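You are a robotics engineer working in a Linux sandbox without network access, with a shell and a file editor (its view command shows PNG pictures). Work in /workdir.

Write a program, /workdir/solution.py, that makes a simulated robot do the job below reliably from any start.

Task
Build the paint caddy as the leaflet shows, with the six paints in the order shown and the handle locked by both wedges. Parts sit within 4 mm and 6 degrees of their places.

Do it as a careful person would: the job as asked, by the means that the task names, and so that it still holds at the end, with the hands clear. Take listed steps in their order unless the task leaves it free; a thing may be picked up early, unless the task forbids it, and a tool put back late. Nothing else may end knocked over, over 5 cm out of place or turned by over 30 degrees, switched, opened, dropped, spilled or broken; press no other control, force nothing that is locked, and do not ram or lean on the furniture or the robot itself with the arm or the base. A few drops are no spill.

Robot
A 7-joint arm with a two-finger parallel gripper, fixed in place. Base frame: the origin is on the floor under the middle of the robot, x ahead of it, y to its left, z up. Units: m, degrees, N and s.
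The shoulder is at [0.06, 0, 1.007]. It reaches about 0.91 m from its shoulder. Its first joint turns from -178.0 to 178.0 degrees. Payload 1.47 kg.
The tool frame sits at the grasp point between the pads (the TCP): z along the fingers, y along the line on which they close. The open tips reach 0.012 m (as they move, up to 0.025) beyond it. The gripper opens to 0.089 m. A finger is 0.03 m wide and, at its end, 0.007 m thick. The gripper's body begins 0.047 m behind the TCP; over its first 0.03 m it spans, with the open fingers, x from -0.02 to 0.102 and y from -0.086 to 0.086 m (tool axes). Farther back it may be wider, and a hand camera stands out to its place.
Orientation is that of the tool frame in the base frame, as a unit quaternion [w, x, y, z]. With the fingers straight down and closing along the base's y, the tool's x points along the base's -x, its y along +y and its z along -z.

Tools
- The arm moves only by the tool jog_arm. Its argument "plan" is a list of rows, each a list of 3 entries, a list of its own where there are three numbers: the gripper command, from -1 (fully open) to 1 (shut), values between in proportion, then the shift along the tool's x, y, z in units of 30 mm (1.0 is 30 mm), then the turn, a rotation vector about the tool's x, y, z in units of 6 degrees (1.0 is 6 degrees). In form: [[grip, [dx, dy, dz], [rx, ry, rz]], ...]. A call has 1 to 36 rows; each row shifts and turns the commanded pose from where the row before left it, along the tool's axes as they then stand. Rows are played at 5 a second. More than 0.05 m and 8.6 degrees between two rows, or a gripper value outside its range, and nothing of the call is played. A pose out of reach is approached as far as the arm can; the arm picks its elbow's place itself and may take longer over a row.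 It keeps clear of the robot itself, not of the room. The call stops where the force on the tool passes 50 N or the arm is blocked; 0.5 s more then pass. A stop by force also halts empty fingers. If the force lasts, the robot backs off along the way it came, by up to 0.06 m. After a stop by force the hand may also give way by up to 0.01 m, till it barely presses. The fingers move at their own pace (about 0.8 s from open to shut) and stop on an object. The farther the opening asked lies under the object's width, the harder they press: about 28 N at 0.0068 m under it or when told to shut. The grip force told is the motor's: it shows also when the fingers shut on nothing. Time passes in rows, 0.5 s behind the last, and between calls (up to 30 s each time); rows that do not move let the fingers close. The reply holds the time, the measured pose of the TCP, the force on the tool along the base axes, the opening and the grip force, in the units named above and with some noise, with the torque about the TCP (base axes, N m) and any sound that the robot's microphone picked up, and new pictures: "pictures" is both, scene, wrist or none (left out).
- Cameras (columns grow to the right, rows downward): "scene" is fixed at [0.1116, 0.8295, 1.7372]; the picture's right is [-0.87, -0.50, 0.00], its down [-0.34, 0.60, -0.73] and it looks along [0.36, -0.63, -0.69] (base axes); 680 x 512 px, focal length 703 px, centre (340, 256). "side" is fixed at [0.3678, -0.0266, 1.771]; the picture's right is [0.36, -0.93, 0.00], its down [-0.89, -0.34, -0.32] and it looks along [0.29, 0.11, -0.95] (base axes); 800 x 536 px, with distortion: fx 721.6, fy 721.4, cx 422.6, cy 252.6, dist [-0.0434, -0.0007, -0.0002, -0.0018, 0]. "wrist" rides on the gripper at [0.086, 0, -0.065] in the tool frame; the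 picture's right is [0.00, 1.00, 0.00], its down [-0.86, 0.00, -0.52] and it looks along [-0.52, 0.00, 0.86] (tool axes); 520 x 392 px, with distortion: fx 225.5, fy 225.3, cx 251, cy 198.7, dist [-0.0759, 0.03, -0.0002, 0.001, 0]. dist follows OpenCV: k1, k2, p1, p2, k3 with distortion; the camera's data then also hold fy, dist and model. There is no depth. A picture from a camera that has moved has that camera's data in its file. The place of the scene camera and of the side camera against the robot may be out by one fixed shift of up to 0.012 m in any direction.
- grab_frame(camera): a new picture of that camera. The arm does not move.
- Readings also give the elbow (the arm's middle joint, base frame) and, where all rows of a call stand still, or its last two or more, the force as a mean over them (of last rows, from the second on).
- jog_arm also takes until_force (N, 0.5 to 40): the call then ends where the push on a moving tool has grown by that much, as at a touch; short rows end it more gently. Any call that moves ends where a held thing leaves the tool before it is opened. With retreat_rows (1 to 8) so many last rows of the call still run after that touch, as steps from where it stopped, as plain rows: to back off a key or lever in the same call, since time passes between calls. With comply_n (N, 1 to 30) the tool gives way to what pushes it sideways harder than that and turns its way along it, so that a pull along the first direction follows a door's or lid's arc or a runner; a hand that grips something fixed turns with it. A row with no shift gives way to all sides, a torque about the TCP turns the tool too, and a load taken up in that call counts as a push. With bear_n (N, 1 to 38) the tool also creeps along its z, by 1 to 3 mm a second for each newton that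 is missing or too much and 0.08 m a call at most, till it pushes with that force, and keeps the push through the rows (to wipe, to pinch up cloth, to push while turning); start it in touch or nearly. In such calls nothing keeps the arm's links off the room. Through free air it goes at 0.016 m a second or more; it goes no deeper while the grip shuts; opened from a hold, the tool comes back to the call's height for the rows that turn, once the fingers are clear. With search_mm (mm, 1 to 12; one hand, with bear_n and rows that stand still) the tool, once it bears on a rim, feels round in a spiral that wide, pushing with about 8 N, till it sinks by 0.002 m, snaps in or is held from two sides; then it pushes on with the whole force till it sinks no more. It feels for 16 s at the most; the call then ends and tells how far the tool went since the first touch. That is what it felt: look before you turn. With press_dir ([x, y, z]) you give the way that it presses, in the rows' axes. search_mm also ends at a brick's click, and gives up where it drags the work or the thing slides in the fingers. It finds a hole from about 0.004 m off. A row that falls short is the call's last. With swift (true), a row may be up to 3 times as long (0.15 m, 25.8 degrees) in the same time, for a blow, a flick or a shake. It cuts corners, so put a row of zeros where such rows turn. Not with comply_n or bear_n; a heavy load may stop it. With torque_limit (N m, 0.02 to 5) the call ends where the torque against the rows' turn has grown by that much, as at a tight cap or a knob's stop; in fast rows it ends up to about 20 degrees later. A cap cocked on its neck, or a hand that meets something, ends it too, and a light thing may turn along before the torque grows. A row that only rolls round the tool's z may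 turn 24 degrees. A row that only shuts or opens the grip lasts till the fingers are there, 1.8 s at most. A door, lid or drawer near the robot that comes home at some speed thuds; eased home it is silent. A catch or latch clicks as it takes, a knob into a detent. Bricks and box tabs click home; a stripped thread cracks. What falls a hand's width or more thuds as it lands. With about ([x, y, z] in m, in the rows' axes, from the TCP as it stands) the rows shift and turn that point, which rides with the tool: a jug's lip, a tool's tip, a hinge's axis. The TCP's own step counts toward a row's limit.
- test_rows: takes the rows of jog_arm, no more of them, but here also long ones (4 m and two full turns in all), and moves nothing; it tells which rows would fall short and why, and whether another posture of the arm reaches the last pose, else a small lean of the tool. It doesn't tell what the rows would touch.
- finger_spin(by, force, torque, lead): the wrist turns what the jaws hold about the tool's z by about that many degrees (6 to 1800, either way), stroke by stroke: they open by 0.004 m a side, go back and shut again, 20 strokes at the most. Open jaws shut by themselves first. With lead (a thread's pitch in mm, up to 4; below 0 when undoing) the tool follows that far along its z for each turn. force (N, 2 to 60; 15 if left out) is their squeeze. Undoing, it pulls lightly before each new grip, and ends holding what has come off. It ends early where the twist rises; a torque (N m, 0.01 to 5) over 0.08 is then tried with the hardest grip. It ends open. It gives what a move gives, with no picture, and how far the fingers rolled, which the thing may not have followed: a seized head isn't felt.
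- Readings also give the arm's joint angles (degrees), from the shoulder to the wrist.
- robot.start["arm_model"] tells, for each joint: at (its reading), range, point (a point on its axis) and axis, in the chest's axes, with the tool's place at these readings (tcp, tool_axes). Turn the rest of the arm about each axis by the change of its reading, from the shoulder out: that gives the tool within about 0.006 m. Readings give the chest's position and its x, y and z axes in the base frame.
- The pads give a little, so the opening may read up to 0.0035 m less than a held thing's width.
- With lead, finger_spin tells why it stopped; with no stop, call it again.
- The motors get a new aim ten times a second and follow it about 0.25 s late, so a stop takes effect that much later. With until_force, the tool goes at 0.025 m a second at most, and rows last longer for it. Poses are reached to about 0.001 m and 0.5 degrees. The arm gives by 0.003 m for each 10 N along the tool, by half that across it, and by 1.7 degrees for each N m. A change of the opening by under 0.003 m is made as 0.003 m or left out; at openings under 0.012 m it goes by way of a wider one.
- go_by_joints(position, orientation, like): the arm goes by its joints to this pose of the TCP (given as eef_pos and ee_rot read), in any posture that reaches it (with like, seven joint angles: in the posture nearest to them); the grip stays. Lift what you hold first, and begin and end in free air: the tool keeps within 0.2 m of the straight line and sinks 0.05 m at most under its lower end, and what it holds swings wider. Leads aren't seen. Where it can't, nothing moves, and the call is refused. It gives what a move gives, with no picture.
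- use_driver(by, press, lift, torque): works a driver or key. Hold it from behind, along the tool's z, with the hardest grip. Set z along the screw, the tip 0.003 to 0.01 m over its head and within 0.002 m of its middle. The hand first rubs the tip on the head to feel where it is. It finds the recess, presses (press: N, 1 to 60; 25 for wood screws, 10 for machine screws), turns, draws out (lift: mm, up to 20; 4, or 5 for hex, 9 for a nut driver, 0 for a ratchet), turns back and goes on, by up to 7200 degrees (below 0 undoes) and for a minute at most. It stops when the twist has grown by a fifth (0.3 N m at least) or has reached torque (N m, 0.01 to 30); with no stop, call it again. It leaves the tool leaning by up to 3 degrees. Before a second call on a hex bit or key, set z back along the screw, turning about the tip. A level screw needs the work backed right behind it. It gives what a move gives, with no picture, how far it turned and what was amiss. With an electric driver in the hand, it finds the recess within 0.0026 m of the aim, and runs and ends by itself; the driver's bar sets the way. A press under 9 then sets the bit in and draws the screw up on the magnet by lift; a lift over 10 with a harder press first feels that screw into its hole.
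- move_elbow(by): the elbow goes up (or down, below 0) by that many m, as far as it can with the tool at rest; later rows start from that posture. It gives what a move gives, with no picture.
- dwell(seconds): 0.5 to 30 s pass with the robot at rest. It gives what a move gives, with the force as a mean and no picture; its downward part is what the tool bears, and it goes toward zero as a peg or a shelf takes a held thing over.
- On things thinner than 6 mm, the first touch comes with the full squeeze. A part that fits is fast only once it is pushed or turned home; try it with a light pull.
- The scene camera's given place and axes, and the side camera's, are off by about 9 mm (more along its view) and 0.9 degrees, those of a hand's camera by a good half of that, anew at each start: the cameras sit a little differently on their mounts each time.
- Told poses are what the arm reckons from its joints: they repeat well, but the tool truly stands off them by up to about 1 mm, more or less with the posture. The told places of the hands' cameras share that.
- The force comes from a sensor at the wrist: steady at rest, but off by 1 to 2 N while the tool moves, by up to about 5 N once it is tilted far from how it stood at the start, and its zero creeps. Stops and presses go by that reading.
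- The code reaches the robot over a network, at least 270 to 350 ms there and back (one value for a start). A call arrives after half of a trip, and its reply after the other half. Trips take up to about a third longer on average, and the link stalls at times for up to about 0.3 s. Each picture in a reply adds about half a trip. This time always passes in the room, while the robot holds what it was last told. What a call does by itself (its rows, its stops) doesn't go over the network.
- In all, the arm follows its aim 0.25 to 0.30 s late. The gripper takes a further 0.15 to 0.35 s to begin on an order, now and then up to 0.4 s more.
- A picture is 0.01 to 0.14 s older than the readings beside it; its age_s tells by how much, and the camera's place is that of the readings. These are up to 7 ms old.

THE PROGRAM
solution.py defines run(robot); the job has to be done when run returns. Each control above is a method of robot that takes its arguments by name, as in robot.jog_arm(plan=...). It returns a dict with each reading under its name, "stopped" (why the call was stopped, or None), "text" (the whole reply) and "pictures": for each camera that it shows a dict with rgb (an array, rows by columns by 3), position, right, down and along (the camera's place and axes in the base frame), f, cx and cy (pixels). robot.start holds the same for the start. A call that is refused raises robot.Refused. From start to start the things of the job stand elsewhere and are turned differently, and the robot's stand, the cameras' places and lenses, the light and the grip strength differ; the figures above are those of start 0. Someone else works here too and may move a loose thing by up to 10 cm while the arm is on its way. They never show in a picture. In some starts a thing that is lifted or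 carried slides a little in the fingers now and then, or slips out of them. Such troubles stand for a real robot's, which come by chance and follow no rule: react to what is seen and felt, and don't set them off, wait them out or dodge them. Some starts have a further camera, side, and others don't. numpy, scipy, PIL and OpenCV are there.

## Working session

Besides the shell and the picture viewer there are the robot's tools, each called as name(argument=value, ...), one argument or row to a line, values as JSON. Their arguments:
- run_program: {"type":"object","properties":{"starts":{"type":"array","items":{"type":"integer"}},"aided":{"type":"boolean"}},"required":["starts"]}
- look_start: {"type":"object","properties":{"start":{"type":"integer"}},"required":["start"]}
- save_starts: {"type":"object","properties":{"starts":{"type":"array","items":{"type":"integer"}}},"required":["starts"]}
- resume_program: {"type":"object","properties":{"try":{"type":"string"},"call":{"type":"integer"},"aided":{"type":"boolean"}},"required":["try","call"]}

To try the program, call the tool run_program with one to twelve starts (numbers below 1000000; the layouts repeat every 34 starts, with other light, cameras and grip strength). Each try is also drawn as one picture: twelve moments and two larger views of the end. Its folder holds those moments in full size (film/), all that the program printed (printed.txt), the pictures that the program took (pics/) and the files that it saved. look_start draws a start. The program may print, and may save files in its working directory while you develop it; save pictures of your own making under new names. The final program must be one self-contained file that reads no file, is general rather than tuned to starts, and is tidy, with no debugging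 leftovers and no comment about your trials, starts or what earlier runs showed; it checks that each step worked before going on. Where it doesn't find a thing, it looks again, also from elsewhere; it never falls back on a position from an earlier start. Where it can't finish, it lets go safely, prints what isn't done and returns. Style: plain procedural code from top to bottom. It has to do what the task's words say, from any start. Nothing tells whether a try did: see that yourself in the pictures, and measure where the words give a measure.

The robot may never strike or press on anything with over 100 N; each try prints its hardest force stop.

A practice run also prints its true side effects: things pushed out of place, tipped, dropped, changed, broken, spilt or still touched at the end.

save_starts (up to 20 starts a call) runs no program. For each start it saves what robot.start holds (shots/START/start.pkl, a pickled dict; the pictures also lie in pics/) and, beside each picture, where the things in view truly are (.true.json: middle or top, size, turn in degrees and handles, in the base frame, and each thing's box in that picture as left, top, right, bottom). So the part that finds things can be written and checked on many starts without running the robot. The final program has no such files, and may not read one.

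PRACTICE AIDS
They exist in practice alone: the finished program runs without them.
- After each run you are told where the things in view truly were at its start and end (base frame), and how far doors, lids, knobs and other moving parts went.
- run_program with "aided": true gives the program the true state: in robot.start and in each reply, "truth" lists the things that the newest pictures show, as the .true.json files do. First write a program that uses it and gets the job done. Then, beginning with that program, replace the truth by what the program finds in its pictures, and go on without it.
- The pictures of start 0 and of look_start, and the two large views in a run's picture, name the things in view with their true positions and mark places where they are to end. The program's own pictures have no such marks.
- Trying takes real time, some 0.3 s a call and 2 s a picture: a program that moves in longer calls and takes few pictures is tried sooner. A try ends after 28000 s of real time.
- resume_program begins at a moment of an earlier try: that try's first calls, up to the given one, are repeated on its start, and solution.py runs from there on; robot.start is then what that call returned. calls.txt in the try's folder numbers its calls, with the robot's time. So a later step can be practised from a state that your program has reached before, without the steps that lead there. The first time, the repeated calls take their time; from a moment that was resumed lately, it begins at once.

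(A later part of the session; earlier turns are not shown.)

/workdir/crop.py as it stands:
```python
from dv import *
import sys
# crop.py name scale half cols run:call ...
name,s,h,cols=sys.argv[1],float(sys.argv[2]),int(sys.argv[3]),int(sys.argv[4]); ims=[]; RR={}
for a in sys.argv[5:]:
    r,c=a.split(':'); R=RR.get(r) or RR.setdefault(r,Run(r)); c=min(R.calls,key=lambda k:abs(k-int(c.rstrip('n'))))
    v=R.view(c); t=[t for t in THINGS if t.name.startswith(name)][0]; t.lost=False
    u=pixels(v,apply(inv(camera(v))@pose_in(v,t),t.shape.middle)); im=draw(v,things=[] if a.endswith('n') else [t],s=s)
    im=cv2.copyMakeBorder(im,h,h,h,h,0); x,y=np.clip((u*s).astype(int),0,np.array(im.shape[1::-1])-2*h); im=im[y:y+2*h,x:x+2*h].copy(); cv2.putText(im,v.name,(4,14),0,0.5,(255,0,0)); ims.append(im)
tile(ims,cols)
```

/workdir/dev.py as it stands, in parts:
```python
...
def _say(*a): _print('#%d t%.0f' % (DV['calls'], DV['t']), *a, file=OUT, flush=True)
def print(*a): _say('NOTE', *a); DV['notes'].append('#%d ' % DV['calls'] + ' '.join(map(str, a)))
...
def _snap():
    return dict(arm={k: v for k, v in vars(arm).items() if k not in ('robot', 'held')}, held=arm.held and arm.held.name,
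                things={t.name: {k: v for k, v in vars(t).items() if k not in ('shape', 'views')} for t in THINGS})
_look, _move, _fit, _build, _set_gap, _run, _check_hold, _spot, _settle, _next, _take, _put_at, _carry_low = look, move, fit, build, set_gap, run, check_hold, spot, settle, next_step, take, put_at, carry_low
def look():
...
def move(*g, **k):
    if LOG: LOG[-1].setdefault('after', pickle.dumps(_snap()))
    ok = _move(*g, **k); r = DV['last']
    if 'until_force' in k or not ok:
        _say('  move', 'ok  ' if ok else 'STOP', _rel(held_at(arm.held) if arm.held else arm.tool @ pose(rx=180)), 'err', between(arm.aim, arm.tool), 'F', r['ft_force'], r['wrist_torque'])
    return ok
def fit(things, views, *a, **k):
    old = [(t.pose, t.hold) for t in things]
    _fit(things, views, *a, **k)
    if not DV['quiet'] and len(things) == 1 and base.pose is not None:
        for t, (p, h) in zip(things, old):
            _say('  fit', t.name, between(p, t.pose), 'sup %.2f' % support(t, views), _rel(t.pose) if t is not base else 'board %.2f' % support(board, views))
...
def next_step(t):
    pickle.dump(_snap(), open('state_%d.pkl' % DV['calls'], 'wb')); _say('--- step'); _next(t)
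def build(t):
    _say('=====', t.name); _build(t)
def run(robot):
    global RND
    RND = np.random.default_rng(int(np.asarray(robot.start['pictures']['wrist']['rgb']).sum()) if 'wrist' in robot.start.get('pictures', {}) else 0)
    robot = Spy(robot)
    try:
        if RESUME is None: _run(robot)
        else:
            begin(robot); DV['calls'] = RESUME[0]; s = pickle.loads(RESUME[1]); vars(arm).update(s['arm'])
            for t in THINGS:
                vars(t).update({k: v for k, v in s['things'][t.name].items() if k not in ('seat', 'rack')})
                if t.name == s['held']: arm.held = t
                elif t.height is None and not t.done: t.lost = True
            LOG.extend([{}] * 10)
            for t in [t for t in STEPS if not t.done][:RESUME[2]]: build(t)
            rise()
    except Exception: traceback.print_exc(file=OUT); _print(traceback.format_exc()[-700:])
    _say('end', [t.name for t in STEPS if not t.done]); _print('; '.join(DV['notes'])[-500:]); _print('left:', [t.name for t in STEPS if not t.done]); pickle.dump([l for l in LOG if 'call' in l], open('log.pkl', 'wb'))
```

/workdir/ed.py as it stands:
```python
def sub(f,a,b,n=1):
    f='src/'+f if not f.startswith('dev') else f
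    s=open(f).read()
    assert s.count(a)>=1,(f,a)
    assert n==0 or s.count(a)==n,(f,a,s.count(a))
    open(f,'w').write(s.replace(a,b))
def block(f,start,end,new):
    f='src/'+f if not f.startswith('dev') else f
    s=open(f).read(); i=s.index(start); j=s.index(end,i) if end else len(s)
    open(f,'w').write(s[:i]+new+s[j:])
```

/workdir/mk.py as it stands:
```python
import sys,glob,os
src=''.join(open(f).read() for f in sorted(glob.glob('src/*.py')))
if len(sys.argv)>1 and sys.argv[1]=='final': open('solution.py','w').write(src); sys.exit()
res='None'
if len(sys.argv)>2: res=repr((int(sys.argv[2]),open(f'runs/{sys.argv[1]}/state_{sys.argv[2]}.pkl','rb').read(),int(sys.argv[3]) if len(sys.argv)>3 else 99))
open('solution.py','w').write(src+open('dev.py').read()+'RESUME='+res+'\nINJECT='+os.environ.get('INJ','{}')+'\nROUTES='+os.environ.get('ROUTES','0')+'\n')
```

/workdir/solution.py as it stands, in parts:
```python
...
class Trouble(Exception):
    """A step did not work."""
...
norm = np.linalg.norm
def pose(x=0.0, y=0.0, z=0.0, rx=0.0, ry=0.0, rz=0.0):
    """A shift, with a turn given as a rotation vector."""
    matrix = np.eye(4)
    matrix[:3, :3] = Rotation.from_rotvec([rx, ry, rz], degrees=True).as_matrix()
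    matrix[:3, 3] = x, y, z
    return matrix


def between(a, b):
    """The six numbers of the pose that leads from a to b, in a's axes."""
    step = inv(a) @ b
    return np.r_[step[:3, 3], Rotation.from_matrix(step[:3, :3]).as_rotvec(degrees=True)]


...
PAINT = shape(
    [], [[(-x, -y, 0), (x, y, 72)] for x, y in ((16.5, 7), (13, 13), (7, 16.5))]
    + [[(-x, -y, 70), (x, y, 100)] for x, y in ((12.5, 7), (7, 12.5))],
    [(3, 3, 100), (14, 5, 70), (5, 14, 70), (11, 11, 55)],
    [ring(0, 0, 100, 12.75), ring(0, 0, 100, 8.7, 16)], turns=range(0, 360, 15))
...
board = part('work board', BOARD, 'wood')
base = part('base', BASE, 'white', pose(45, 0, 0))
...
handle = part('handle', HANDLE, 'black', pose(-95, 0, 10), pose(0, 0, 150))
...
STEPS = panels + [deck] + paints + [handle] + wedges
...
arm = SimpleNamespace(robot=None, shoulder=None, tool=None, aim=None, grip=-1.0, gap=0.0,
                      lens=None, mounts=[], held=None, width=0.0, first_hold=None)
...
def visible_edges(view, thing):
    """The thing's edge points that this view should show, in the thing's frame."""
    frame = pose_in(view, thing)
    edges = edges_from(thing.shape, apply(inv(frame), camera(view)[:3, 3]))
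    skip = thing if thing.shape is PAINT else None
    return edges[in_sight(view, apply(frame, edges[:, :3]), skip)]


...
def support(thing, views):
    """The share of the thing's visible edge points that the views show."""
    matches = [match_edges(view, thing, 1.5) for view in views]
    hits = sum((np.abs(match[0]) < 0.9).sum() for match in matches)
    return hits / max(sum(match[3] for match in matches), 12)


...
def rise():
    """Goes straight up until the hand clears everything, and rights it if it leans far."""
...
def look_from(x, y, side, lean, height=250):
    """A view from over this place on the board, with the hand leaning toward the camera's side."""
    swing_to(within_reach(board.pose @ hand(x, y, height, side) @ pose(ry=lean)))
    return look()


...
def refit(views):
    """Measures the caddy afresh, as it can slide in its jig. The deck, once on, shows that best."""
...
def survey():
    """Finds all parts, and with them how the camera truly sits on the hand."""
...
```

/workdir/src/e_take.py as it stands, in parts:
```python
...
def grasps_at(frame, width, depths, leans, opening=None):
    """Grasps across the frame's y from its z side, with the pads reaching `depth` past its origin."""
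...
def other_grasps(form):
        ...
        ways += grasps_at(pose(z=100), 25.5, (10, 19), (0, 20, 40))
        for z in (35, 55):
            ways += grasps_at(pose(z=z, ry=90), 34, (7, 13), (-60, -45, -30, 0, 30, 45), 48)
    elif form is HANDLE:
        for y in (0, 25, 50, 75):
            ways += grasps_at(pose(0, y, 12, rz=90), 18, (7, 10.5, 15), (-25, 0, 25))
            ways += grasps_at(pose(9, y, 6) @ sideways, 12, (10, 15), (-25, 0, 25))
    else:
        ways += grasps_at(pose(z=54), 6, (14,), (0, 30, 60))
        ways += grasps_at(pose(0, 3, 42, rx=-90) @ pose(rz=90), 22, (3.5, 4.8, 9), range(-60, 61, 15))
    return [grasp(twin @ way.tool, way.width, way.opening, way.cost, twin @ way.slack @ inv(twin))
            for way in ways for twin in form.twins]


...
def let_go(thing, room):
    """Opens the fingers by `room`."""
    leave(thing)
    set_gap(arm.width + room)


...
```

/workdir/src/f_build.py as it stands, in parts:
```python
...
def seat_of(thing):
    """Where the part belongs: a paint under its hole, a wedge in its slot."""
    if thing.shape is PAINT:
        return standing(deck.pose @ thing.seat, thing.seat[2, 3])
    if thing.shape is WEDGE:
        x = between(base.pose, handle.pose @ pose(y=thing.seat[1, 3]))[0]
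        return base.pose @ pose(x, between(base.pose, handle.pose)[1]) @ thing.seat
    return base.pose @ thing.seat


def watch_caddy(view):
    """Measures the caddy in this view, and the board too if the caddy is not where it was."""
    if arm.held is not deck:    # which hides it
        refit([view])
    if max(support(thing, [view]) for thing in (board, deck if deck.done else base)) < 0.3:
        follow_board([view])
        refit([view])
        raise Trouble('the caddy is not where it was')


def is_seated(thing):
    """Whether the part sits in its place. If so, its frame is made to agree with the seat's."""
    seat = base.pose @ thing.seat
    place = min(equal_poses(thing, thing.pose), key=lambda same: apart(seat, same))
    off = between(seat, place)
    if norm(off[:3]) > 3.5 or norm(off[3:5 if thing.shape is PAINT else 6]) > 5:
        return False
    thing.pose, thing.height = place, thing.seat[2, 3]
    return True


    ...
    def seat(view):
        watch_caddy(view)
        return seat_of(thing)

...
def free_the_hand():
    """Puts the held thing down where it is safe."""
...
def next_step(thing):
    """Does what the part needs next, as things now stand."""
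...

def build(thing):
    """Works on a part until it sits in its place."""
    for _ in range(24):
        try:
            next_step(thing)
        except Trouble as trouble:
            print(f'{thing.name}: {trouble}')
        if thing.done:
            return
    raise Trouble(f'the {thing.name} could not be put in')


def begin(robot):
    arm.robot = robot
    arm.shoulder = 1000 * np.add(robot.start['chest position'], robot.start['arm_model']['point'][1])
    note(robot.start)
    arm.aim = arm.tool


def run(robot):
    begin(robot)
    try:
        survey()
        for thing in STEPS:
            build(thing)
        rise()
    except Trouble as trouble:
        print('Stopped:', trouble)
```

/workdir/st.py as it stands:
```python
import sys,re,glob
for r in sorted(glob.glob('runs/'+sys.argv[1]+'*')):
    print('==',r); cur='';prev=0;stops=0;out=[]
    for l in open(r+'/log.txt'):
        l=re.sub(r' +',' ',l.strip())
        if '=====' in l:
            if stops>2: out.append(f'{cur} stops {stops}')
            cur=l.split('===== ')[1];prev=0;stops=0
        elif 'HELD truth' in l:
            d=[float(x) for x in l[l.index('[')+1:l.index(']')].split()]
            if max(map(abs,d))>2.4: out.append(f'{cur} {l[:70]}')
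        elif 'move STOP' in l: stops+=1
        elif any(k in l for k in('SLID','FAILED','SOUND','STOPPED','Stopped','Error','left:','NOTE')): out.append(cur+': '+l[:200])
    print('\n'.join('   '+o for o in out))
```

View /workdir/pics/a.png

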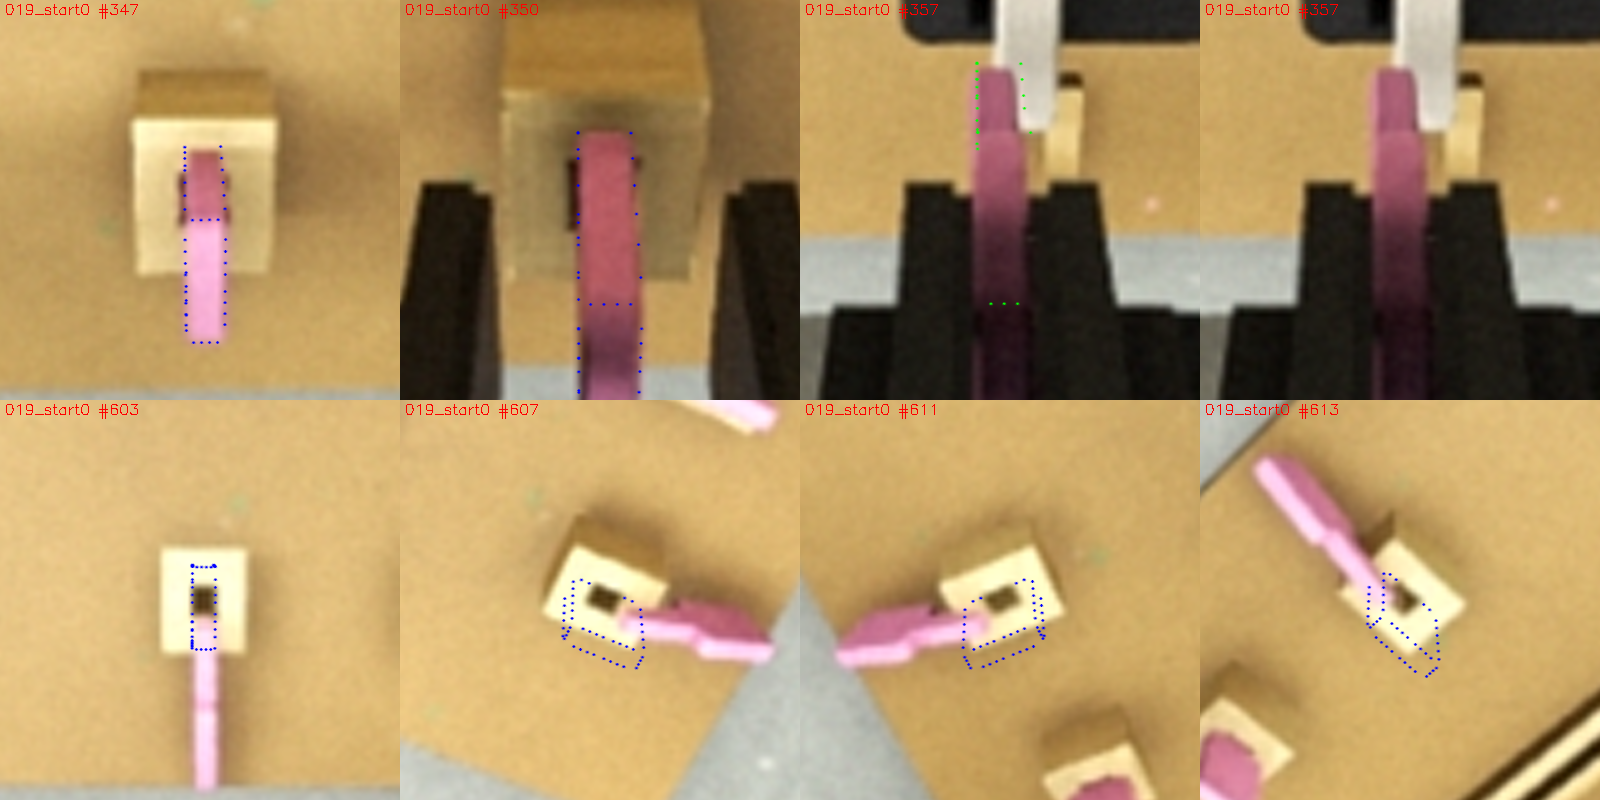

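```bash
cd /workdir && cat > /tmp/e.py <<'E'
from ed import *
sub('e_take.py',"        ways += grasps_at(pose(z=54), 6, (14,), (0, 30, 60))\n","""        for turn in range(0, 151, 15):
            ways += grasps_at(pose(z=42, ry=turn) @ pose(z=11), 6, (13, 17), (0,))
""")
sub('f_build.py','''        raise Trouble('the caddy is not where it was')
''','''        raise Trouble('the caddy is not where it was')
    if handle.done and not is_seated(handle):
        handle.done = False
        raise Trouble('the handle has slid in its windows')
''')
sub('f_build.py','''    if norm(off[:3]) > 3.5 or norm(off[3:5 if thing.shape is PAINT else 6]) > 5:
        return False
''','''    if norm(off[:3]) > 3.5 or norm(off[3:5 if thing.shape is PAINT else 6]) > 5:
        return False
    if thing is handle and abs(off[1]) > 1.7:    # a post would cover a slot
        return False
''')
sub('f_build.py','''        x = between(base.pose, handle.pose @ pose(y=thing.seat[1, 3]))[0]
        return base.pose @ pose(x, between(base.pose, handle.pose)[1]) @ thing.seat
''','''        x, y = between(base.pose, handle.pose @ pose(y=thing.seat[1, 3]))[:2]
        return base.pose @ pose(x, np.sign(y) * max(abs(y), (abs(y) + 98.7) / 2), thing.seat[2, 3])
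''')
block('f_build.py','def build(thing)','def begin','''def inspect():
    """Looks at the finished caddy from three sides. What has left its place is no longer done."""
    rise()
    views = [look_from(15, y, side, 20, 260) for y, side in ((-20, 90), (20, -90), (0, 0))]
    refit(views)
    for thing in STEPS:
        if sum(len(visible_edges(view, thing)) for view in views) > 60:
            fit([thing], views, (1, 1, 1, 0.5, 0.5, 1))
            thing.done = support(thing, views) > 0.4 and is_seated(thing)
            thing.lost = not thing.done


def build():
    """Works through the leaflet until all parts sit in their places, or one fails too often."""
    troubles = []
    for _ in range(150):
        thing = next((thing for thing in STEPS if not thing.done), None)
        try:
            if thing:
                next_step(thing)
                continue
            inspect()
            if all(thing.done for thing in STEPS):
                return
        except Trouble as trouble:
            troubles.append(thing.name if thing else 'last look')
            print(f'{troubles[-1]}: {trouble}')
            if troubles.count(troubles[-1]) >= 8:
                return


def withdraw():
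    """Puts down what is still held and takes the hand clear."""
    if arm.held:
        try:
            free_the_hand()
        except Trouble:
            if arm.held:
                move(pose(z=-250) @ arm.aim, step=3, until_force=3)
                let_go(arm.held, 14)
    if board.pose is not None:
        rise()


''')
block('f_build.py','def run(robot)',None,'''def run(robot):
    begin(robot)
    for stage in (lambda: (survey(), build()), withdraw):
        try:
            stage()
        except (Trouble, robot.Refused) as trouble:
            print('Stopped:', trouble)
    left = [thing.name for thing in STEPS if not thing.done]
    print('Not done: ' + ', '.join(left) if left else 'The caddy is built.')
''')
sub('dev.py',"_look, _move, _fit, _build,","_look, _move, _fit, _inspect,")
sub('dev.py',"= look, move, fit, build,","= look, move, fit, inspect,")
sub('dev.py','''    pickle.dump(_snap(), open('state_%d.pkl' % DV['calls'], 'wb')); _say('--- step'); _next(t)
def build(t):
    _say('=====', t.name); _build(t)''','''    if DV.get('cur') is not t: _say('=====', t.name); DV['cur'] = t; DV['parts'] = DV.get('parts', 0) + 1
    if RESUME and DV['parts'] > RESUME[2] or len(DV['notes']) > MAXN: raise KeyboardInterrupt
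    pickle.dump(_snap(), open('state_%d.pkl' % DV['calls'], 'wb')); _say('--- step'); _next(t)
def inspect():
    _say('===== inspect'); _inspect()''')
sub('dev.py','''            for t in [t for t in STEPS if not t.done][:RESUME[2]]: build(t)
            rise()
''','''            build(); withdraw()
    except KeyboardInterrupt: pass
''')
s=open('mk.py').read().replace("+'\\nROUTES='","+'\\nMAXN='+os.environ.get('MAXN','6')+'\\nROUTES='"); open('mk.py','w').write(s)
E
PYTHONPATH=. python /tmp/e.py && python mk.py && tail -5 solution.py
```

```text
    _say('end', [t.name for t in STEPS if not t.done]); _print('; '.join(DV['notes'])[-500:]); _print('left:', [t.name for t in STEPS if not t.done]); pickle.dump([l for l in LOG if 'call' in l], open('log.pkl', 'wb'))
RESUME=None
INJECT={}
MAXN=6
ROUTES=0
```

run_program(
  starts=[0,2,21,4],
  aided=true,
)

```text
start 0: the program ran to its end; ended at 1017 s after 379 calls; force stops 0; side effects: none; picture: runs/021_start0/film.png
truly, at the start (base frame, m): caddy side middle [0.647, 0.315, 0.774], turned -90.0 degrees; caddy side middle [0.702, 0.315, 0.774], turned -90.0 degrees; caddy divider middle [0.757, 0.315, 0.774], turned -90.0 degrees; bottle deck middle [0.725, -0.195, 0.762], turned -90.0 degrees; sealed red paint middle [0.612, -0.265, 0.799], turned -82.0 degrees; sealed orange paint middle [0.542, -0.125, 0.799], turned -104.0 degrees; sealed yellow paint middle [0.612, -0.195, 0.799], turned -70.0 degrees; sealed green paint middle [0.542, -0.265, 0.799], turned -95.0 degrees; sealed blue paint middle [0.612, -0.125, 0.799], turned -78.0 degrees; sealed purple paint middle [0.542, -0.195, 0.799], turned -108.0 degrees; caddy handle middle [0.552, 0.06, 0.765], turned -90.0 degrees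; handle wedge middle [0.557, 0.275, 0.778], turned -90.0 degrees; handle wedge middle [0.557, 0.35, 0.778], turned -90.0 degrees; caddy base middle [0.692, 0.06, 0.836], turned -90.0 degrees; paint caddy work board middle [0.647, 0.06, 0.757], turned -90.0 degrees
truly, at the end (base frame, m): caddy side middle [0.646, 0.061, 0.783], turned -90.0 degrees; caddy side middle [0.74, 0.061, 0.783], turned -90.0 degrees; caddy divider middle [0.692, 0.062, 0.783], turned -90.0 degrees; bottle deck middle [0.693, 0.061, 0.812], turned -90.0 degrees; sealed red paint middle [0.67, 0.115, 0.808], turned -82.0 degrees; sealed orange paint middle [0.67, 0.06, 0.808], turned -104.0 degrees; sealed yellow paint middle [0.669, 0.007, 0.808], turned -70.0 degrees; sealed green paint middle [0.716, 0.115, 0.808], turned -95.0 degrees; sealed blue paint middle [0.717, 0.061, 0.808], turned -78.0 degrees; sealed purple paint middle [0.717, 0.006, 0.808], turned -108.0 degrees; caddy handle middle [0.692, 0.06, 0.905], turned -90.0 degrees; handle wedge middle [0.692, -0.039, 0.914], turned -90.0 degrees; handle wedge middle [0.692, 0.16, 0.914], turned -90.0 degrees; caddy base middle [0.693, 0.061, 0.836], turned -90.0 degrees; paint caddy work board middle [0.647, 0.06, 0.757], turned -90.0 degrees; paint caddy leaflet middle [1.004, -0.048, 0.873], turned -89.0 degrees
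#379 The caddy is built.
left: []

start 2: the program ran to its end; ended at 1515 s after 588 calls; force stops 0; side effects: none; picture: runs/021_start2/film.png
truly, at the start (base frame, m): caddy side middle [0.697, 0.215, 0.774], turned -90.0 degrees; caddy side middle [0.752, 0.215, 0.774], turned -90.0 degrees; caddy divider middle [0.807, 0.215, 0.774], turned -90.0 degrees; bottle deck middle [0.775, -0.295, 0.762], turned -90.0 degrees; sealed red paint middle [0.662, -0.365, 0.799], turned -82.0 degrees; sealed orange paint middle [0.592, -0.225, 0.799], turned -104.0 degrees; sealed yellow paint middle [0.662, -0.295, 0.799], turned -70.0 degrees; sealed green paint middle [0.592, -0.365, 0.799], turned -95.0 degrees; sealed blue paint middle [0.662, -0.225, 0.799], turned -78.0 degrees; sealed purple paint middle [0.592, -0.295, 0.799], turned -108.0 degrees; caddy handle middle [0.602, -0.04, 0.765], turned -90.0 degrees; handle wedge middle [0.607, 0.175, 0.778], turned -90.0 degrees; handle wedge middle [0.607, 0.25, 0.778], turned -90.0 degrees
truly, at the end (base frame, m): caddy side middle [0.694, -0.04, 0.783], turned -90.0 degrees; caddy side middle [0.788, -0.04, 0.783], turned -90.0 degrees; caddy divider middle [0.741, -0.039, 0.783], turned -90.0 degrees; bottle deck middle [0.741, -0.039, 0.812], turned -90.0 degrees; sealed red paint middle [0.718, 0.014, 0.808], turned -82.0 degrees; sealed orange paint middle [0.719, -0.039, 0.808], turned -104.0 degrees; sealed yellow paint middle [0.718, -0.092, 0.808], turned -77.0 degrees; sealed green paint middle [0.765, 0.015, 0.808], turned -95.0 degrees; sealed blue paint middle [0.765, -0.039, 0.808], turned -78.0 degrees; sealed purple paint middle [0.765, -0.092, 0.808], turned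 -108.0 degrees; caddy handle middle [0.741, -0.039, 0.905], turned -90.0 degrees; handle wedge middle [0.742, -0.138, 0.914], turned -90.0 degrees; handle wedge middle [0.74, 0.06, 0.914], turned -90.0 degrees; caddy base middle [0.741, -0.04, 0.836], turned -90.0 degrees; paint caddy work board middle [0.697, -0.04, 0.757], turned -90.0 degrees; paint caddy leaflet middle [1.022, -0.147, 0.873], turned -100.0 degrees
#341 yellow paint: it does not go in; #450 left wedge: the handle has slid in its windows; #498 left wedge: the handle has slid in its windows; #588 The caddy is built.
left: []

start 21: the program ran to its end; ended at 1081 s after 418 calls; force stops 0; side effects: none; picture: runs/021_start21/film.png
truly, at the start (base frame, m): caddy side middle [0.697, 0.215, 0.774], turned -90.0 degrees; caddy side middle [0.752, 0.215, 0.774], turned -90.0 degrees; caddy divider middle [0.807, 0.215, 0.774], turned -90.0 degrees; bottle deck middle [0.775, -0.295, 0.762], turned -90.0 degrees; sealed red paint middle [0.662, -0.365, 0.799], turned -82.0 degrees; sealed orange paint middle [0.592, -0.225, 0.799], turned -104.0 degrees; sealed yellow paint middle [0.662, -0.295, 0.799], turned -70.0 degrees; sealed green paint middle [0.592, -0.365, 0.799], turned -95.0 degrees; sealed blue paint middle [0.662, -0.225, 0.799], turned -78.0 degrees; sealed purple paint middle [0.592, -0.295, 0.799], turned -108.0 degrees; caddy handle middle [0.602, -0.04, 0.765], turned -90.0 degrees; handle wedge middle [0.607, 0.175, 0.778], turned -90.0 degrees; handle wedge middle [0.607, 0.25, 0.778], turned -90.0 degrees
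truly, at the end (base frame, m): caddy side middle [0.695, -0.041, 0.783], turned -90.0 degrees; caddy side middle [0.789, -0.041, 0.783], turned -90.0 degrees; caddy divider middle [0.742, -0.041, 0.783], turned -90.0 degrees; bottle deck middle [0.742, -0.041, 0.812], turned -90.0 degrees; sealed red paint middle [0.719, 0.013, 0.808], turned -82.0 degrees; sealed orange paint middle [0.719, -0.042, 0.808], turned -104.0 degrees; sealed yellow paint middle [0.718, -0.095, 0.808], turned -70.0 degrees; sealed green paint middle [0.764, 0.014, 0.808], turned -96.0 degrees; sealed blue paint middle [0.765, -0.04, 0.808], turned -78.0 degrees; sealed purple paint middle [0.766, -0.094, 0.808], turned -108.0 degrees; caddy handle middle [0.742, -0.04, 0.905], turned -90.0 degrees; handle wedge middle [0.742, -0.14, 0.914], turned -90.0 degrees; handle wedge middle [0.741, 0.06, 0.914], turned -90.0 degrees; caddy base middle [0.742, -0.041, 0.836], turned -90.0 degrees; paint caddy work board middle [0.697, -0.04, 0.757], turned -90.0 degrees; paint caddy leaflet middle [1.042, -0.173, 0.873], turned -77.0 degrees
#418 The caddy is built.
left: []

start 4: the program ran to its end; ended at 1047 s after 408 calls; force stops 0; side effects: none; picture: runs/021_start4/film.png
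truly, at the start (base frame, m): caddy side middle [0.547, 0.265, 0.774], turned -90.0 degrees; caddy side middle [0.602, 0.265, 0.774], turned -90.0 degrees; caddy divider middle [0.657, 0.265, 0.774], turned -90.0 degrees; bottle deck middle [0.625, -0.245, 0.762], turned -90.0 degrees; sealed red paint middle [0.512, -0.315, 0.799], turned -82.0 degrees; sealed orange paint middle [0.442, -0.175, 0.799], turned -104.0 degrees; sealed yellow paint middle [0.512, -0.245, 0.799], turned -70.0 degrees; sealed green paint middle [0.442, -0.315, 0.799], turned -95.0 degrees; sealed blue paint middle [0.512, -0.175, 0.799], turned -78.0 degrees; sealed purple paint middle [0.442, -0.245, 0.799], turned -108.0 degrees; caddy handle middle [0.452, 0.01, 0.765], turned -90.0 degrees; handle wedge middle [0.457, 0.225, 0.778], turned -90.0 degrees; handle wedge middle [0.457, 0.3, 0.778], turned -90.0 degrees; caddy base middle [0.592, 0.01, 0.836], turned -90.0 degrees
truly, at the end (base frame, m): caddy side middle [0.546, 0.011, 0.783], turned -90.0 degrees; caddy side middle [0.64, 0.011, 0.783], turned -90.0 degrees; caddy divider middle [0.593, 0.012, 0.783], turned -90.0 degrees; bottle deck middle [0.592, 0.011, 0.812], turned -90.0 degrees; sealed red paint middle [0.569, 0.065, 0.808], turned -82.0 degrees; sealed orange paint middle [0.569, 0.01, 0.808], turned -104.0 degrees; sealed yellow paint middle [0.569, -0.042, 0.808], turned -70.0 degrees; sealed green paint middle [0.616, 0.065, 0.808], turned -137.0 degrees; sealed blue paint middle [0.615, 0.01, 0.808], turned -78.0 degrees; sealed purple paint middle [0.616, -0.042, 0.808], turned -108.0 degrees; caddy handle middle [0.592, 0.01, 0.905], turned -90.0 degrees; handle wedge middle [0.592, -0.089, 0.914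], turned -90.0 degrees; handle wedge middle [0.591, 0.11, 0.914], turned -90.0 degrees; caddy base middle [0.592, 0.011, 0.836], turned -90.0 degrees; paint caddy work board middle [0.547, 0.01, 0.757], turned -90.0 degrees; paint caddy leaflet middle [0.872, 0.097, 0.873], turned -103.0 degrees
#149 green paint: it slipped out of the fingers; #408 The caddy is built.
left: []
```

```bash
cd /workdir; cp -r src src_v2a; python st.py 021 | cut -c1-170 | uniq | head -70; awk '/===== yellow/,/===== handle/' runs/021_start2/log.txt | cut -c1-190 | grep -v "move ok\|fit base" | head -34
```

```text
== runs/021_start0
   inspect: #379 t1016 NOTE The caddy is built.
== runs/021_start2
   front side: #33 t100 hold [ 0.82 -0.28 10.28 -0.01 1.31 0.03] sup 0.95 slid 10.3 turned 1.3 SLID
   front side #35 t103 HELD truth-est [ -1.56 0.6 -10.81] yaw -90.0 tilt 2 est [0.22
   front side: #35 t103 hold [ 0.04 -0.07 -0. -0. 0. 0.08] sup 0.88 slid 10.3 turned 1.3 SLID
   yellow paint: #284 t784 hold [-0.04 -0.39 -0.74 -0.15 -3.79 -0.02] sup 0.80 slid 0.8 turned 3.8 SLID
   yellow paint: #286 t787 hold [-0.03 -0.03 -0. -0.08 -0. -0.01] sup 0.73 slid 0.9 turned 3.8 SLID
   yellow paint: #290 t794 hold [ 0.02 -0.06 0. -0.03 0. -0. ] sup 0.73 slid 0.9 turned 3.8 SLID
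   yellow paint #294 t801 HELD truth-est [ 2.42 1.42 -0.04] yaw -70.0 tilt 4 est [-0.0
   yellow paint: #294 t801 hold [-0. -0.05 0. -0.02 0. -0. ] sup 0.71 slid 0.9 turned 3.8 SLID
   yellow paint #298 t808 HELD truth-est [2.74 1.44 0.88] yaw -70.0 tilt 4 est [-0. -0
   yellow paint: #298 t808 hold [-0.01 0.01 0. -0. -0. -0. ] sup 0.75 slid 0.9 turned 3.8 SLID
   yellow paint #302 t815 HELD truth-est [2.91 1.65 0.71] yaw -70.0 tilt 4 est [0.27 0
   yellow paint: #302 t815 hold [ 0.01 -0.02 -0. 0.02 0. 0. ] sup 0.75 slid 0.9 turned 3.8 SLID
   yellow paint: #306 t822 hold [-0.04 -0.01 -0. 0.03 0. 0. ] sup 0.75 slid 0.9 turned 3.8 SLID
   yellow paint: #310 t829 hold [-0.01 -0. -0. 0.02 0. 0. ] sup 0.73 slid 0.9 turned 3.8 SLID
   yellow paint: #314 t836 hold [-0.01 -0. -0. 0.03 0. 0. ] sup 0.73 slid 0.9 turned 3.8 SLID
   yellow paint #318 t843 HELD truth-est [2.43 1.03 0.07] yaw -70.0 tilt 4 est [ 0.12 
   yellow paint: #318 t843 hold [-0.01 0.01 -0. 0.02 0. 0. ] sup 0.73 slid 0.9 turned 3.8 SLID
   yellow paint #322 t850 HELD truth-est [2.8 0.63 0.8 ] yaw -70.0 tilt 4 est [ 0.12 -
   yellow paint: #322 t850 hold [-0.02 -0. -0. 0.01 0. 0. ] sup 0.77 slid 0.9 turned 3.8 SLID
   yellow paint #326 t857 HELD truth-est [2.53 1.14 0.68] yaw -70.0 tilt 4 est [ 0.12 
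   yellow paint: #326 t857 hold [-0.02 -0.01 -0. 0.04 0. 0.01] sup 0.71 slid 0.9 turned 3.8 SLID
   yellow paint #330 t864 HELD truth-est [2.75 1.58 0.49] yaw -70.0 tilt 4 est [ 0.14 
   yellow paint: #330 t864 hold [ 0.02 -0. -0. 0.03 0. 0. ] sup 0.79 slid 0.9 turned 3.8 SLID
   yellow paint #334 t871 HELD truth-est [ 2.69 1.27 -0.14] yaw -69.0 tilt 3 est [-0.3
   yellow paint: #334 t871 hold [-0.02 0.02 -0. 0.01 0. 0. ] sup 0.75 slid 0.9 turned 3.8 SLID
   yellow paint #338 t878 HELD truth-est [2.66 1.19 0.38] yaw -70.0 tilt 4 est [0.13 0
   yellow paint: #338 t878 hold [-0.01 0.03 -0. 0.02 0. 0. ] sup 0.77 slid 0.9 turned 3.8 SLID
   yellow paint: #341 t884 NOTE yellow paint: it does not go in
   yellow paint stops 16
   handle stops 4
   left wedge: #450 t1149 NOTE left wedge: the handle has slid in its windows
   left wedge stops 3
   left wedge: #498 t1274 NOTE left wedge: the handle has slid in its windows
   inspect: #588 t1515 NOTE The caddy is built.
== runs/021_start21
   inspect: #418 t1080 NOTE The caddy is built.
== runs/021_start4
   divider #96 t248 HELD truth-est [ 1.01 0.21 -3.1 ] yaw -90.0 tilt 1 est [0.3 0
   divider stops 4
   green paint: #149 t384 STOPPED stopped in row 16: the held thing left the tool; the commanded pose is now the measured one [-14.3, 17.3, -5.2, 110.4, 1.7, 52.2, 70.0]
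   green paint: #149 t384 NOTE green paint: it slipped out of the fingers
   inspect: #408 t1047 NOTE The caddy is built.
#270 t743 ===== yellow paint
#270 t743 --- step
#270 t743   TAKE yellow paint tool [  0.     0.   104.   127.28 127.28   0.  ] w 25.5 46 slack 0.0 att [-0.    0.01 90.02]
#276 t756   fit yellow paint [-0.51  0.08  0.09  0.    0.    0.  ] sup 0.96 [ -81.4  -255.     -0.01   -0.     -0.     -0.28]
#276 t756   fit yellow paint [0.19 0.08 0.08 0.   0.   0.  ] sup 0.96 [ -81.4  -255.01   -0.01   -0.     -0.     -0.28]
#279 t763   fit yellow paint [ 0.11 -0.07 -0.05 -0.    0.   -0.  ] sup 0.88 [ -81.29 -255.07   -0.15   -0.     -0.     -0.28]
#279 t763   fit yellow paint [ 0.11 -0.74 -0.05 -0.    0.   -0.  ] sup 0.87 [ -81.3  -255.04   -0.15   -0.     -0.     -0.28]
#281 t766   shut 25.7 27.4 [0.2, -1.1, 0.1]
#284 t784    HELD truth-est [-0.11  1.22 -0.45] yaw -69.0 tilt 1 est [0.2  0.13 0.13]
#284 t784   hold [-0.04 -0.39 -0.74 -0.15 -3.79 -0.02] sup 0.80 slid 0.8 turned 3.8 SLID
#284 t784   fit deck [-0.31  0.46  0.09 -0.   -0.   -0.06] sup 0.89 [-0.17  0.89 59.99 -0.   -0.   -0.15]
#286 t787    HELD truth-est [2.04 0.93 0.33] yaw -70.0 tilt 4 est [-0.19 -0.   -0.1 ]
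#286 t787   hold [-0.03 -0.03 -0.   -0.08 -0.   -0.01] sup 0.73 slid 0.9 turned 3.8 SLID
#286 t787   fit deck [ 0.17  0.22 -0.09 -0.   -0.    0.04] sup 0.91 [ 0.52  0.36 59.91 -0.    0.    0.09]
#288 t792   move STOP [-23.52 -54.09  66.62  -0.06  -0.09   0.1 ] err [-0.04 -0.3  -0.   -0.08 -0.06 -0.09] F [0.0, -1.1, 0.3] [0.17, 0.0, 0.0]
#290 t794    HELD truth-est [ 2.14  0.99 -0.06] yaw -70.0 tilt 4 est [-0.03 -0.01  0.07]
#290 t794   hold [ 0.02 -0.06  0.   -0.03  0.   -0.  ] sup 0.73 slid 0.9 turned 3.8 SLID
#290 t794   fit deck [-0.08 -0.1  -0.1  -0.   -0.   -0.05] sup 0.82 [ 0.04 -0.03 59.9  -0.   -0.   -0.03]
#292 t799   move STOP [-22.43 -54.45  66.23   0.1   -0.12   0.16] err [-0.65  0.66 -0.06 -0.11  0.1  -0.15] F [0.1, -1.0, 0.5] [0.2, -0.01, 0.0]
#294 t801    HELD truth-est [ 2.42  1.42 -0.04] yaw -70.0 tilt 4 est [-0.03 -0.04  0.14]
#294 t801   hold [-0.   -0.05  0.   -0.02  0.   -0.  ] sup 0.71 slid 0.9 turned 3.8 SLID
#294 t801   fit deck [ 0.07  0.06 -0.07 -0.   -0.    0.04] sup 0.86 [ 0.25  0.08 59.93 -0.    0.    0.06]
#296 t806   move STOP [-22.05 -55.15  66.57  -0.06  -0.13   0.13] err [-0.99  0.3  -0.03 -0.13 -0.06 -0.11] F [-0.3, -1.3, 0.4] [0.19, -0.03, 0.0]
#298 t808    HELD truth-est [2.74 1.44 0.88] yaw -70.0 tilt 4 est [-0.   -0.09  0.12]
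#298 t808   hold [-0.01  0.01  0.   -0.   -0.   -0.  ] sup 0.75 slid 0.9 turned 3.8 SLID
#298 t808   fit deck [-0.13 -0.27  0.01 -0.   -0.    0.  ] sup 0.86 [ 0.05 -0.31 60.05 -0.    0.    0.03]
#300 t813   move STOP [-23.6  -54.51  66.16   0.02  -0.38   0.11] err [-0.52 -0.26 -0.06 -0.38  0.02 -0.12] F [0.0, -1.1, 0.8] [0.16, -0.07, 0.0]
#302 t815    HELD truth-est [2.91 1.65 0.71] yaw -70.0 tilt 4 est [0.27 0.16 0.05]
#302 t815   hold [ 0.01 -0.02 -0.    0.02  0.    0.  ] sup 0.75 slid 0.9 turned 3.8 SLID
#302 t815   fit deck [ 0.02  0.17 -0.08 -0.   -0.   -0.08] sup 0.86 [ 0.18  0.16 59.96 -0.    0.   -0.05]
#304 t820   move STOP [-23.33 -53.59  66.55  -0.14  -0.03   0.19] err [-0.02 -0.01 -0.03 -0.02 -0.14 -0.18] F [0.2, -1.0, 0.7] [0.17, 0.01, 0.0]
#306 t822    HELD truth-est [2.18 0.72 0.14] yaw -70.0 tilt 3 est [-0.21  0.02  0.13]
#306 t822   hold [-0.04 -0.01 -0.    0.03  0.    0.  ] sup 0.75 slid 0.9 turned 3.8 SLID
#306 t822   fit deck [-0.05 -0.04  0.05 -0.   -0.    0.03] sup 0.87 [ 0.06 -0.05 60.07 -0.    0.    0.05]
```

```bash
cd /workdir && python crop.py yellow 3 260 3 021_start2:279 021_start2:284 021_start2:284n 021_start0:286 021_start21:300 021_start4:320;  awk '/===== handle/,/===== right/' runs/021_start2/log.txt | cut -c1-170 | grep -v "move ok\|fit base\|fit deck" | head -90
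```

```text
#368 t952 ===== handle
#368 t952 --- step
#368 t952   TAKE handle tool [   0.    -25.92   21.21  119.27 -119.27   15.7 ] w 18 36 slack 0.0 att [15.    0.01 90.04]
#374 t963   fit handle [-0.22  0.21  0.08 -0.   -0.   -0.02] sup 0.98 [-139.5    -1.63   10.01    0.      0.   -179.98]
#374 t963   fit handle [-0.22 -0.49  0.08 -0.   -0.   -0.02] sup 0.98 [-139.5    -1.63   10.01    0.      0.   -179.98]
#377 t970   fit handle [ 0.09  0.45  0.27 -0.   -0.    0.04] sup 0.88 [-139.59   -2.08   10.19    0.      0.   -179.94]
#377 t970   fit handle [ 0.09 -0.24  0.27 -0.   -0.    0.04] sup 0.88 [-139.59   -2.09   10.19    0.      0.   -179.94]
#379 t973   shut 18.0 27.2 [-0.1, -1.2, 0.0]
#382 t995    HELD truth-est [ 0.4   0.53 -0.9 ] yaw -90.0 tilt 0 est [  -0.01   -0.2  -179.84]
#382 t995   hold [-0.01 -0.4  -0.    0.01 -0.   -0.11] sup 0.85 slid 0.4 turned 0.1 
#384 t999    HELD truth-est [-0.41  0.74 -0.66] yaw -90.0 tilt 1 est [  0.15  -0.64 179.74]
#384 t999   hold [ 0.01 -0.02 -0.    0.   -0.   -0.01] sup 0.87 slid 0.4 turned 0.1 
#387 t1005   move STOP [  -0.19  201.6   150.82    0.17   -0.11 -179.92] err [-0.07 -0.27  0.2  -0.09 -0.07 -0.11] F [0.1, -1.4, -0.3] [0.21, 0.02, 0.0]
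#388 t1006    HELD truth-est [-0.23  0.66 -1.32] yaw -90.0 tilt 0 est [   0.13   -0.05 -179.93]
#388 t1006   hold [ 0.01  0.   -0.    0.   -0.   -0.01] sup 0.90 slid 0.4 turned 0.1 
#394 t1023    HELD truth-est [ 0.1   0.46 -1.04] yaw -90.0 tilt 0 est [   0.13   -0.01 -179.93]
#394 t1023   hold [-0. -0. -0. -0.  0. -0.] sup 0.87 slid 0.4 turned 0.1 
#396 t1026   TAKE handle tool [   0.     25.     19.    127.28 -127.28   -0.  ] w 18 36 slack 0.0 att [-0.07 -0.1  90.12]
#402 t1035   fit handle [ 0.16  0.01  0.16  0.    0.   -0.06] sup 0.99 [ -0.42  89.62 150.16  -0.     0.   179.87]
#402 t1035   fit handle [ 0.16  0.71  0.16  0.    0.   -0.06] sup 0.99 [ -0.42  89.62 150.16  -0.     0.   179.87]
#405 t1042   fit handle [ 0.08  0.58  0.43 -0.   -0.    0.04] sup 0.96 [ -0.5   89.04 150.43   0.     0.   179.91]
#405 t1042   fit handle [ 0.08 -0.1   0.42 -0.   -0.    0.04] sup 0.96 [ -0.5   89.01 150.42   0.     0.   179.91]
#407 t1045   shut 18.0 26.7 [0.7, -1.2, 0.3]
#409 t1051    HELD truth-est [ 0.72  0.73 -1.36] yaw -90.0 tilt 0 est [ -0.03  -0.12 179.68]
#409 t1051   hold [-0.2  -0.44 -0.   -0.01 -0.    0.02] sup 0.86 slid 0.5 turned 0.0 
#412 t1056   move STOP [ -0.23  21.03 150.69  -0.15   0.   179.95] err [ 0.08 -0.28  0.31 -0.09 -0.    0.05] F [-0.3, -1.2, -0.3] [0.07, -0.05, -0.01]
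#413 t1058    HELD truth-est [ 0.62  0.89 -1.26] yaw -90.0 tilt 0 est [ -0.04  -0.12 179.99]
#413 t1058   hold [-0.02 -0.02 -0.    0.    0.   -0.04] sup 0.80 slid 0.5 turned 0.0 
#414 t1061   move STOP [  -0.5    15.45  150.76    0.14    0.   -179.94] err [ 0.06 -0.55  0.08 -0.08 -0.03  0.01] F [0.5, -1.2, -0.5] [0.1, 0.0, 0.04]
#415 t1062    HELD truth-est [ 0.74  1.23 -1.16] yaw -90.0 tilt 0 est [   0.03    0.1  -179.9 ]
#415 t1062   hold [-0.29  0.05 -0.    0.   -0.   -0.06] sup 0.77 slid 0.7 turned 0.1 
#416 t1065   move STOP [   0.11   10.08  150.8     0.14   -0.   -179.89] err [ 0.04  0.05  0.07 -0.08 -0.03 -0.03] F [0.1, -0.9, -0.1] [0.06, 0.01, -0.01]
#417 t1066    HELD truth-est [ 1.03  1.   -1.15] yaw -90.0 tilt 0 est [   0.03    0.13 -179.87]
#417 t1066   hold [-0.1   0.   -0.    0.    0.    0.01] sup 0.81 slid 0.7 turned 0.1 
#419 t1070    HELD truth-est [ 1.35  0.79 -0.97] yaw -90.0 tilt 0 est [  -0.03    0.07 -179.91]
#419 t1070   hold [-0.    0.03 -0.    0.    0.   -0.05] sup 0.78 slid 0.7 turned 0.1 
#424 t1080   fit handle [-0.27 -0.    1.72 -0.17 -0.   -0.31] sup 0.88 [  0.07  -0.05 151.52   0.    -0.27 179.71]
#424 t1080 --- step
#424 t1080 ===== left wedge
#424 t1080 --- step
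#424 t1080   TAKE left wedge tool [ -1.31   0.    65.22 179.94  -0.     4.71] w 6 24 slack 0.0 att [-0.01 -3.   -0.23]
#428 t1088    truth lanyard peg [-55.14 716.03  23.93] -90.0 0
#428 t1088   fit left wedge [ 0.82 -0.58 -0.03  0.   -0.    0.03] sup 0.69 [-131.61  289.65    1.77   -0.      0.     -0.62]
#428 t1088   fit left wedge [ 0.12  0.12 -0.04 -0.   -0.   -0.63] sup 0.64 [-131.63  288.95    1.77   -0.      0.      0.72]
#431 t1094   fit left wedge [ 0.19 -0.54 -0.    0.    0.    0.33] sup 0.76 [-131.43  289.1     1.81   -0.      0.     -0.29]
#431 t1094   fit left wedge [-0.38  0.16 -0.03  0.   -0.    2.1 ] sup 0.76 [-132.69  289.13    1.78   -0.      0.     -0.51]
#433 t1097   shut 6.0 26.7 [0.3, -1.0, 0.1]
#436 t1117    HELD truth-est [ 0.01  0.02 -1.1 ] yaw -90.0 tilt 0 est [-0.3  -0.21 -0.  ]
#436 t1117   hold [-0.16 -0.07 -0.    0.   -0.   -0.01] sup 0.60 slid 0.2 turned 0.0 
#436 t1117   fit handle [-0.85 -0.66  0.07  0.   -0.    0.07] sup 0.81 [ -0.78  -0.71 149.74  -0.    -0.    -0.22]
#438 t1120    HELD truth-est [-0.42  0.18 -1.04] yaw -90.0 tilt 0 est [ 0.16 -0.03  0.2 ]
#438 t1120   hold [-0.18  0.12 -0.   -0.02 -0.   -0.01] sup 0.65 slid 0.3 turned 0.0 
#438 t1120   fit handle [-0.25 -0.06 -0.08  0.   -0.    0.07] sup 0.80 [ -1.04  -0.77 149.61   0.    -0.    -0.15]
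#440 t1126   move STOP [  0.2   98.82 161.49   0.2   -0.11   0.2 ] err [ 0.83  0.02  0.08  0.21  0.11 -0.19] F [0.1, -1.3, 1.0] [0.18, 0.01, 0.01]
#442 t1130    HELD truth-est [-0.05  0.16 -0.73] yaw -90.0 tilt 0 est [ 0.14 -0.02  0.18]
#442 t1130   hold [ 0.01  0.05 -0.   -0.01 -0.   -0.  ] sup 0.70 slid 0.3 turned 0.0 
#442 t1130   fit handle [ 0.23 -0.22 -0.2  -0.   -0.   -0.1 ] sup 0.84 [ -0.81  -1.   149.43  -0.    -0.    -0.26]
#444 t1136   move STOP [ -0.36  98.41 161.72   0.19  -0.     0.01] err [ 0.    0.3   0.03  0.19  0.   -0.  ] F [0.1, -1.1, 1.0] [0.15, 0.08, 0.02]
#446 t1139    HELD truth-est [ 0.46  0.5  -0.9 ] yaw -90.0 tilt 0 est [ 0.12 -0.01  0.08]
#446 t1139   hold [-0.04 -0.08  0.    0.    0.   -0.01] sup 0.59 slid 0.4 turned 0.0 
#446 t1139   fit handle [ 0.02 -0.   -0.16  0.   -0.    0.02] sup 0.79 [ -0.79  -1.   149.54  -0.    -0.    -0.23]
#448 t1146   move STOP [  1.04  98.69 161.7   -0.37  -0.23  -0.41] err [ 0.47 -0.61 -0.03 -0.39  0.23  0.4 ] F [-0.2, -1.3, 1.1] [0.17, -0.01, 0.02]
#450 t1149    HELD truth-est [-0.01  0.17 -1.02] yaw -90.0 tilt 0 est [-0.34 -0.17 -0.37]
#450 t1149   hold [-0.   -0.07  0.    0.    0.   -0.01] sup 0.55 slid 0.4 turned 0.0 
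#450 t1149   fit handle [-0.08  3.06 -0.09  0.   -0.    0.11] sup 0.90 [ -0.86   2.07 149.61  -0.    -0.    -0.13]
#450 t1149 NOTE left wedge: the handle has slid in its windows
#450 t1149 ===== handle
#450 t1149 --- step
#450 t1149   PUT left wedge [-133.78  290.04    1.7    -0.     -0.     -0.2 ] att [ 0.02 -2.86 -0.01]
#453 t1168    HELD truth-est [-0.11  0.2  -1.04] yaw -90.0 tilt 1 est [-0.08  0.43 -0.39]
#453 t1168   hold [ 0.09 -0.17  0.    0.    0.   -0.02] sup 0.50 slid 0.4 turned 0.1 
#453 t1168   fit work board [-0.14 -0.84  0.02  0.    0.   -0.06] sup 0.96 [-44.95  -1.12  -0.27   0.     0.    -0.27]
#456 t1179   move STOP [-133.68  289.94    1.78    0.21   -0.46   -0.34] err [-0.42  0.34 -0.03  0.21  0.46  0.14] F [1.1, -0.9, 1.3] [0.14, -0.02, 0.01]
#458 t1183 --- step
#458 t1183   TAKE handle tool [   0.      0.     19.    127.28 -127.28   -0.  ] w 18 36 slack 0.0 att [-0.    0.01 90.03]
#464 t1194   fit handle [-0.83  0.83  0.16 -0.   -0.    0.06] sup 0.90 [ -0.03   1.24 149.86  -0.     0.   179.93]
#464 t1194   fit handle [-0.11 -0.13  0.16 -0.    0.    0.03] sup 0.95 [ -0.04   3.59 149.87  -0.     0.   179.91]
#467 t1200   fit handle [ 0.21 -0.02  0.39 -0.   -0.    0.01] sup 0.93 [ -0.24   1.26 150.1   -0.     0.   179.94]
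#467 t1200   fit handle [ 0.19 -0.34  0.39 -0.    0.   -0.01] sup 0.98 [ -0.25  -5.42 150.09  -0.     0.   179.93]
#469 t1203   shut 18.0 27.1 [0.2, -1.3, 0.2]
#471 t1206    HELD truth-est [ 1.82  0.2  -1.  ] yaw -90.0 tilt 0 est [  0.01  -0.14 179.81]
#471 t1206   hold [-0.   -0.4  -0.   -0.01  0.   -0.22] sup 0.75 slid 0.4 turned 0.2 
#476 t1214    truth caddy handle [  0.73   0.87 156.99] -90.0 0
#476 t1214   fit handle [ 0.74  0.67  1.72 -0.07  0.01 -0.06] sup 0.90 [ -0.58  -0.74 151.49  -0.01  -0.11 179.97]
#476 t1214 --- step
#476 t1214 ===== left wedge
#476 t1214 --- step
#476 t1214   TAKE left wedge tool [ -1.31   0.    65.22 179.94  -0.     4.71] w 6 24 slack 0.0 att [-0.   -2.99 -0.05]
#480 t1222   fit left wedge [-0.54 -0.15 -0.04  0.   -0.    0.01] sup 0.87 [-133.17  288.8     1.73    0.     -0.     -0.38]
#480 t1222   fit left wedge [-0.54 -0.22 -0.04 -0.   -0.    1.32] sup 0.85 [-133.19  288.75    1.73    0.     -0.     -1.07]
```

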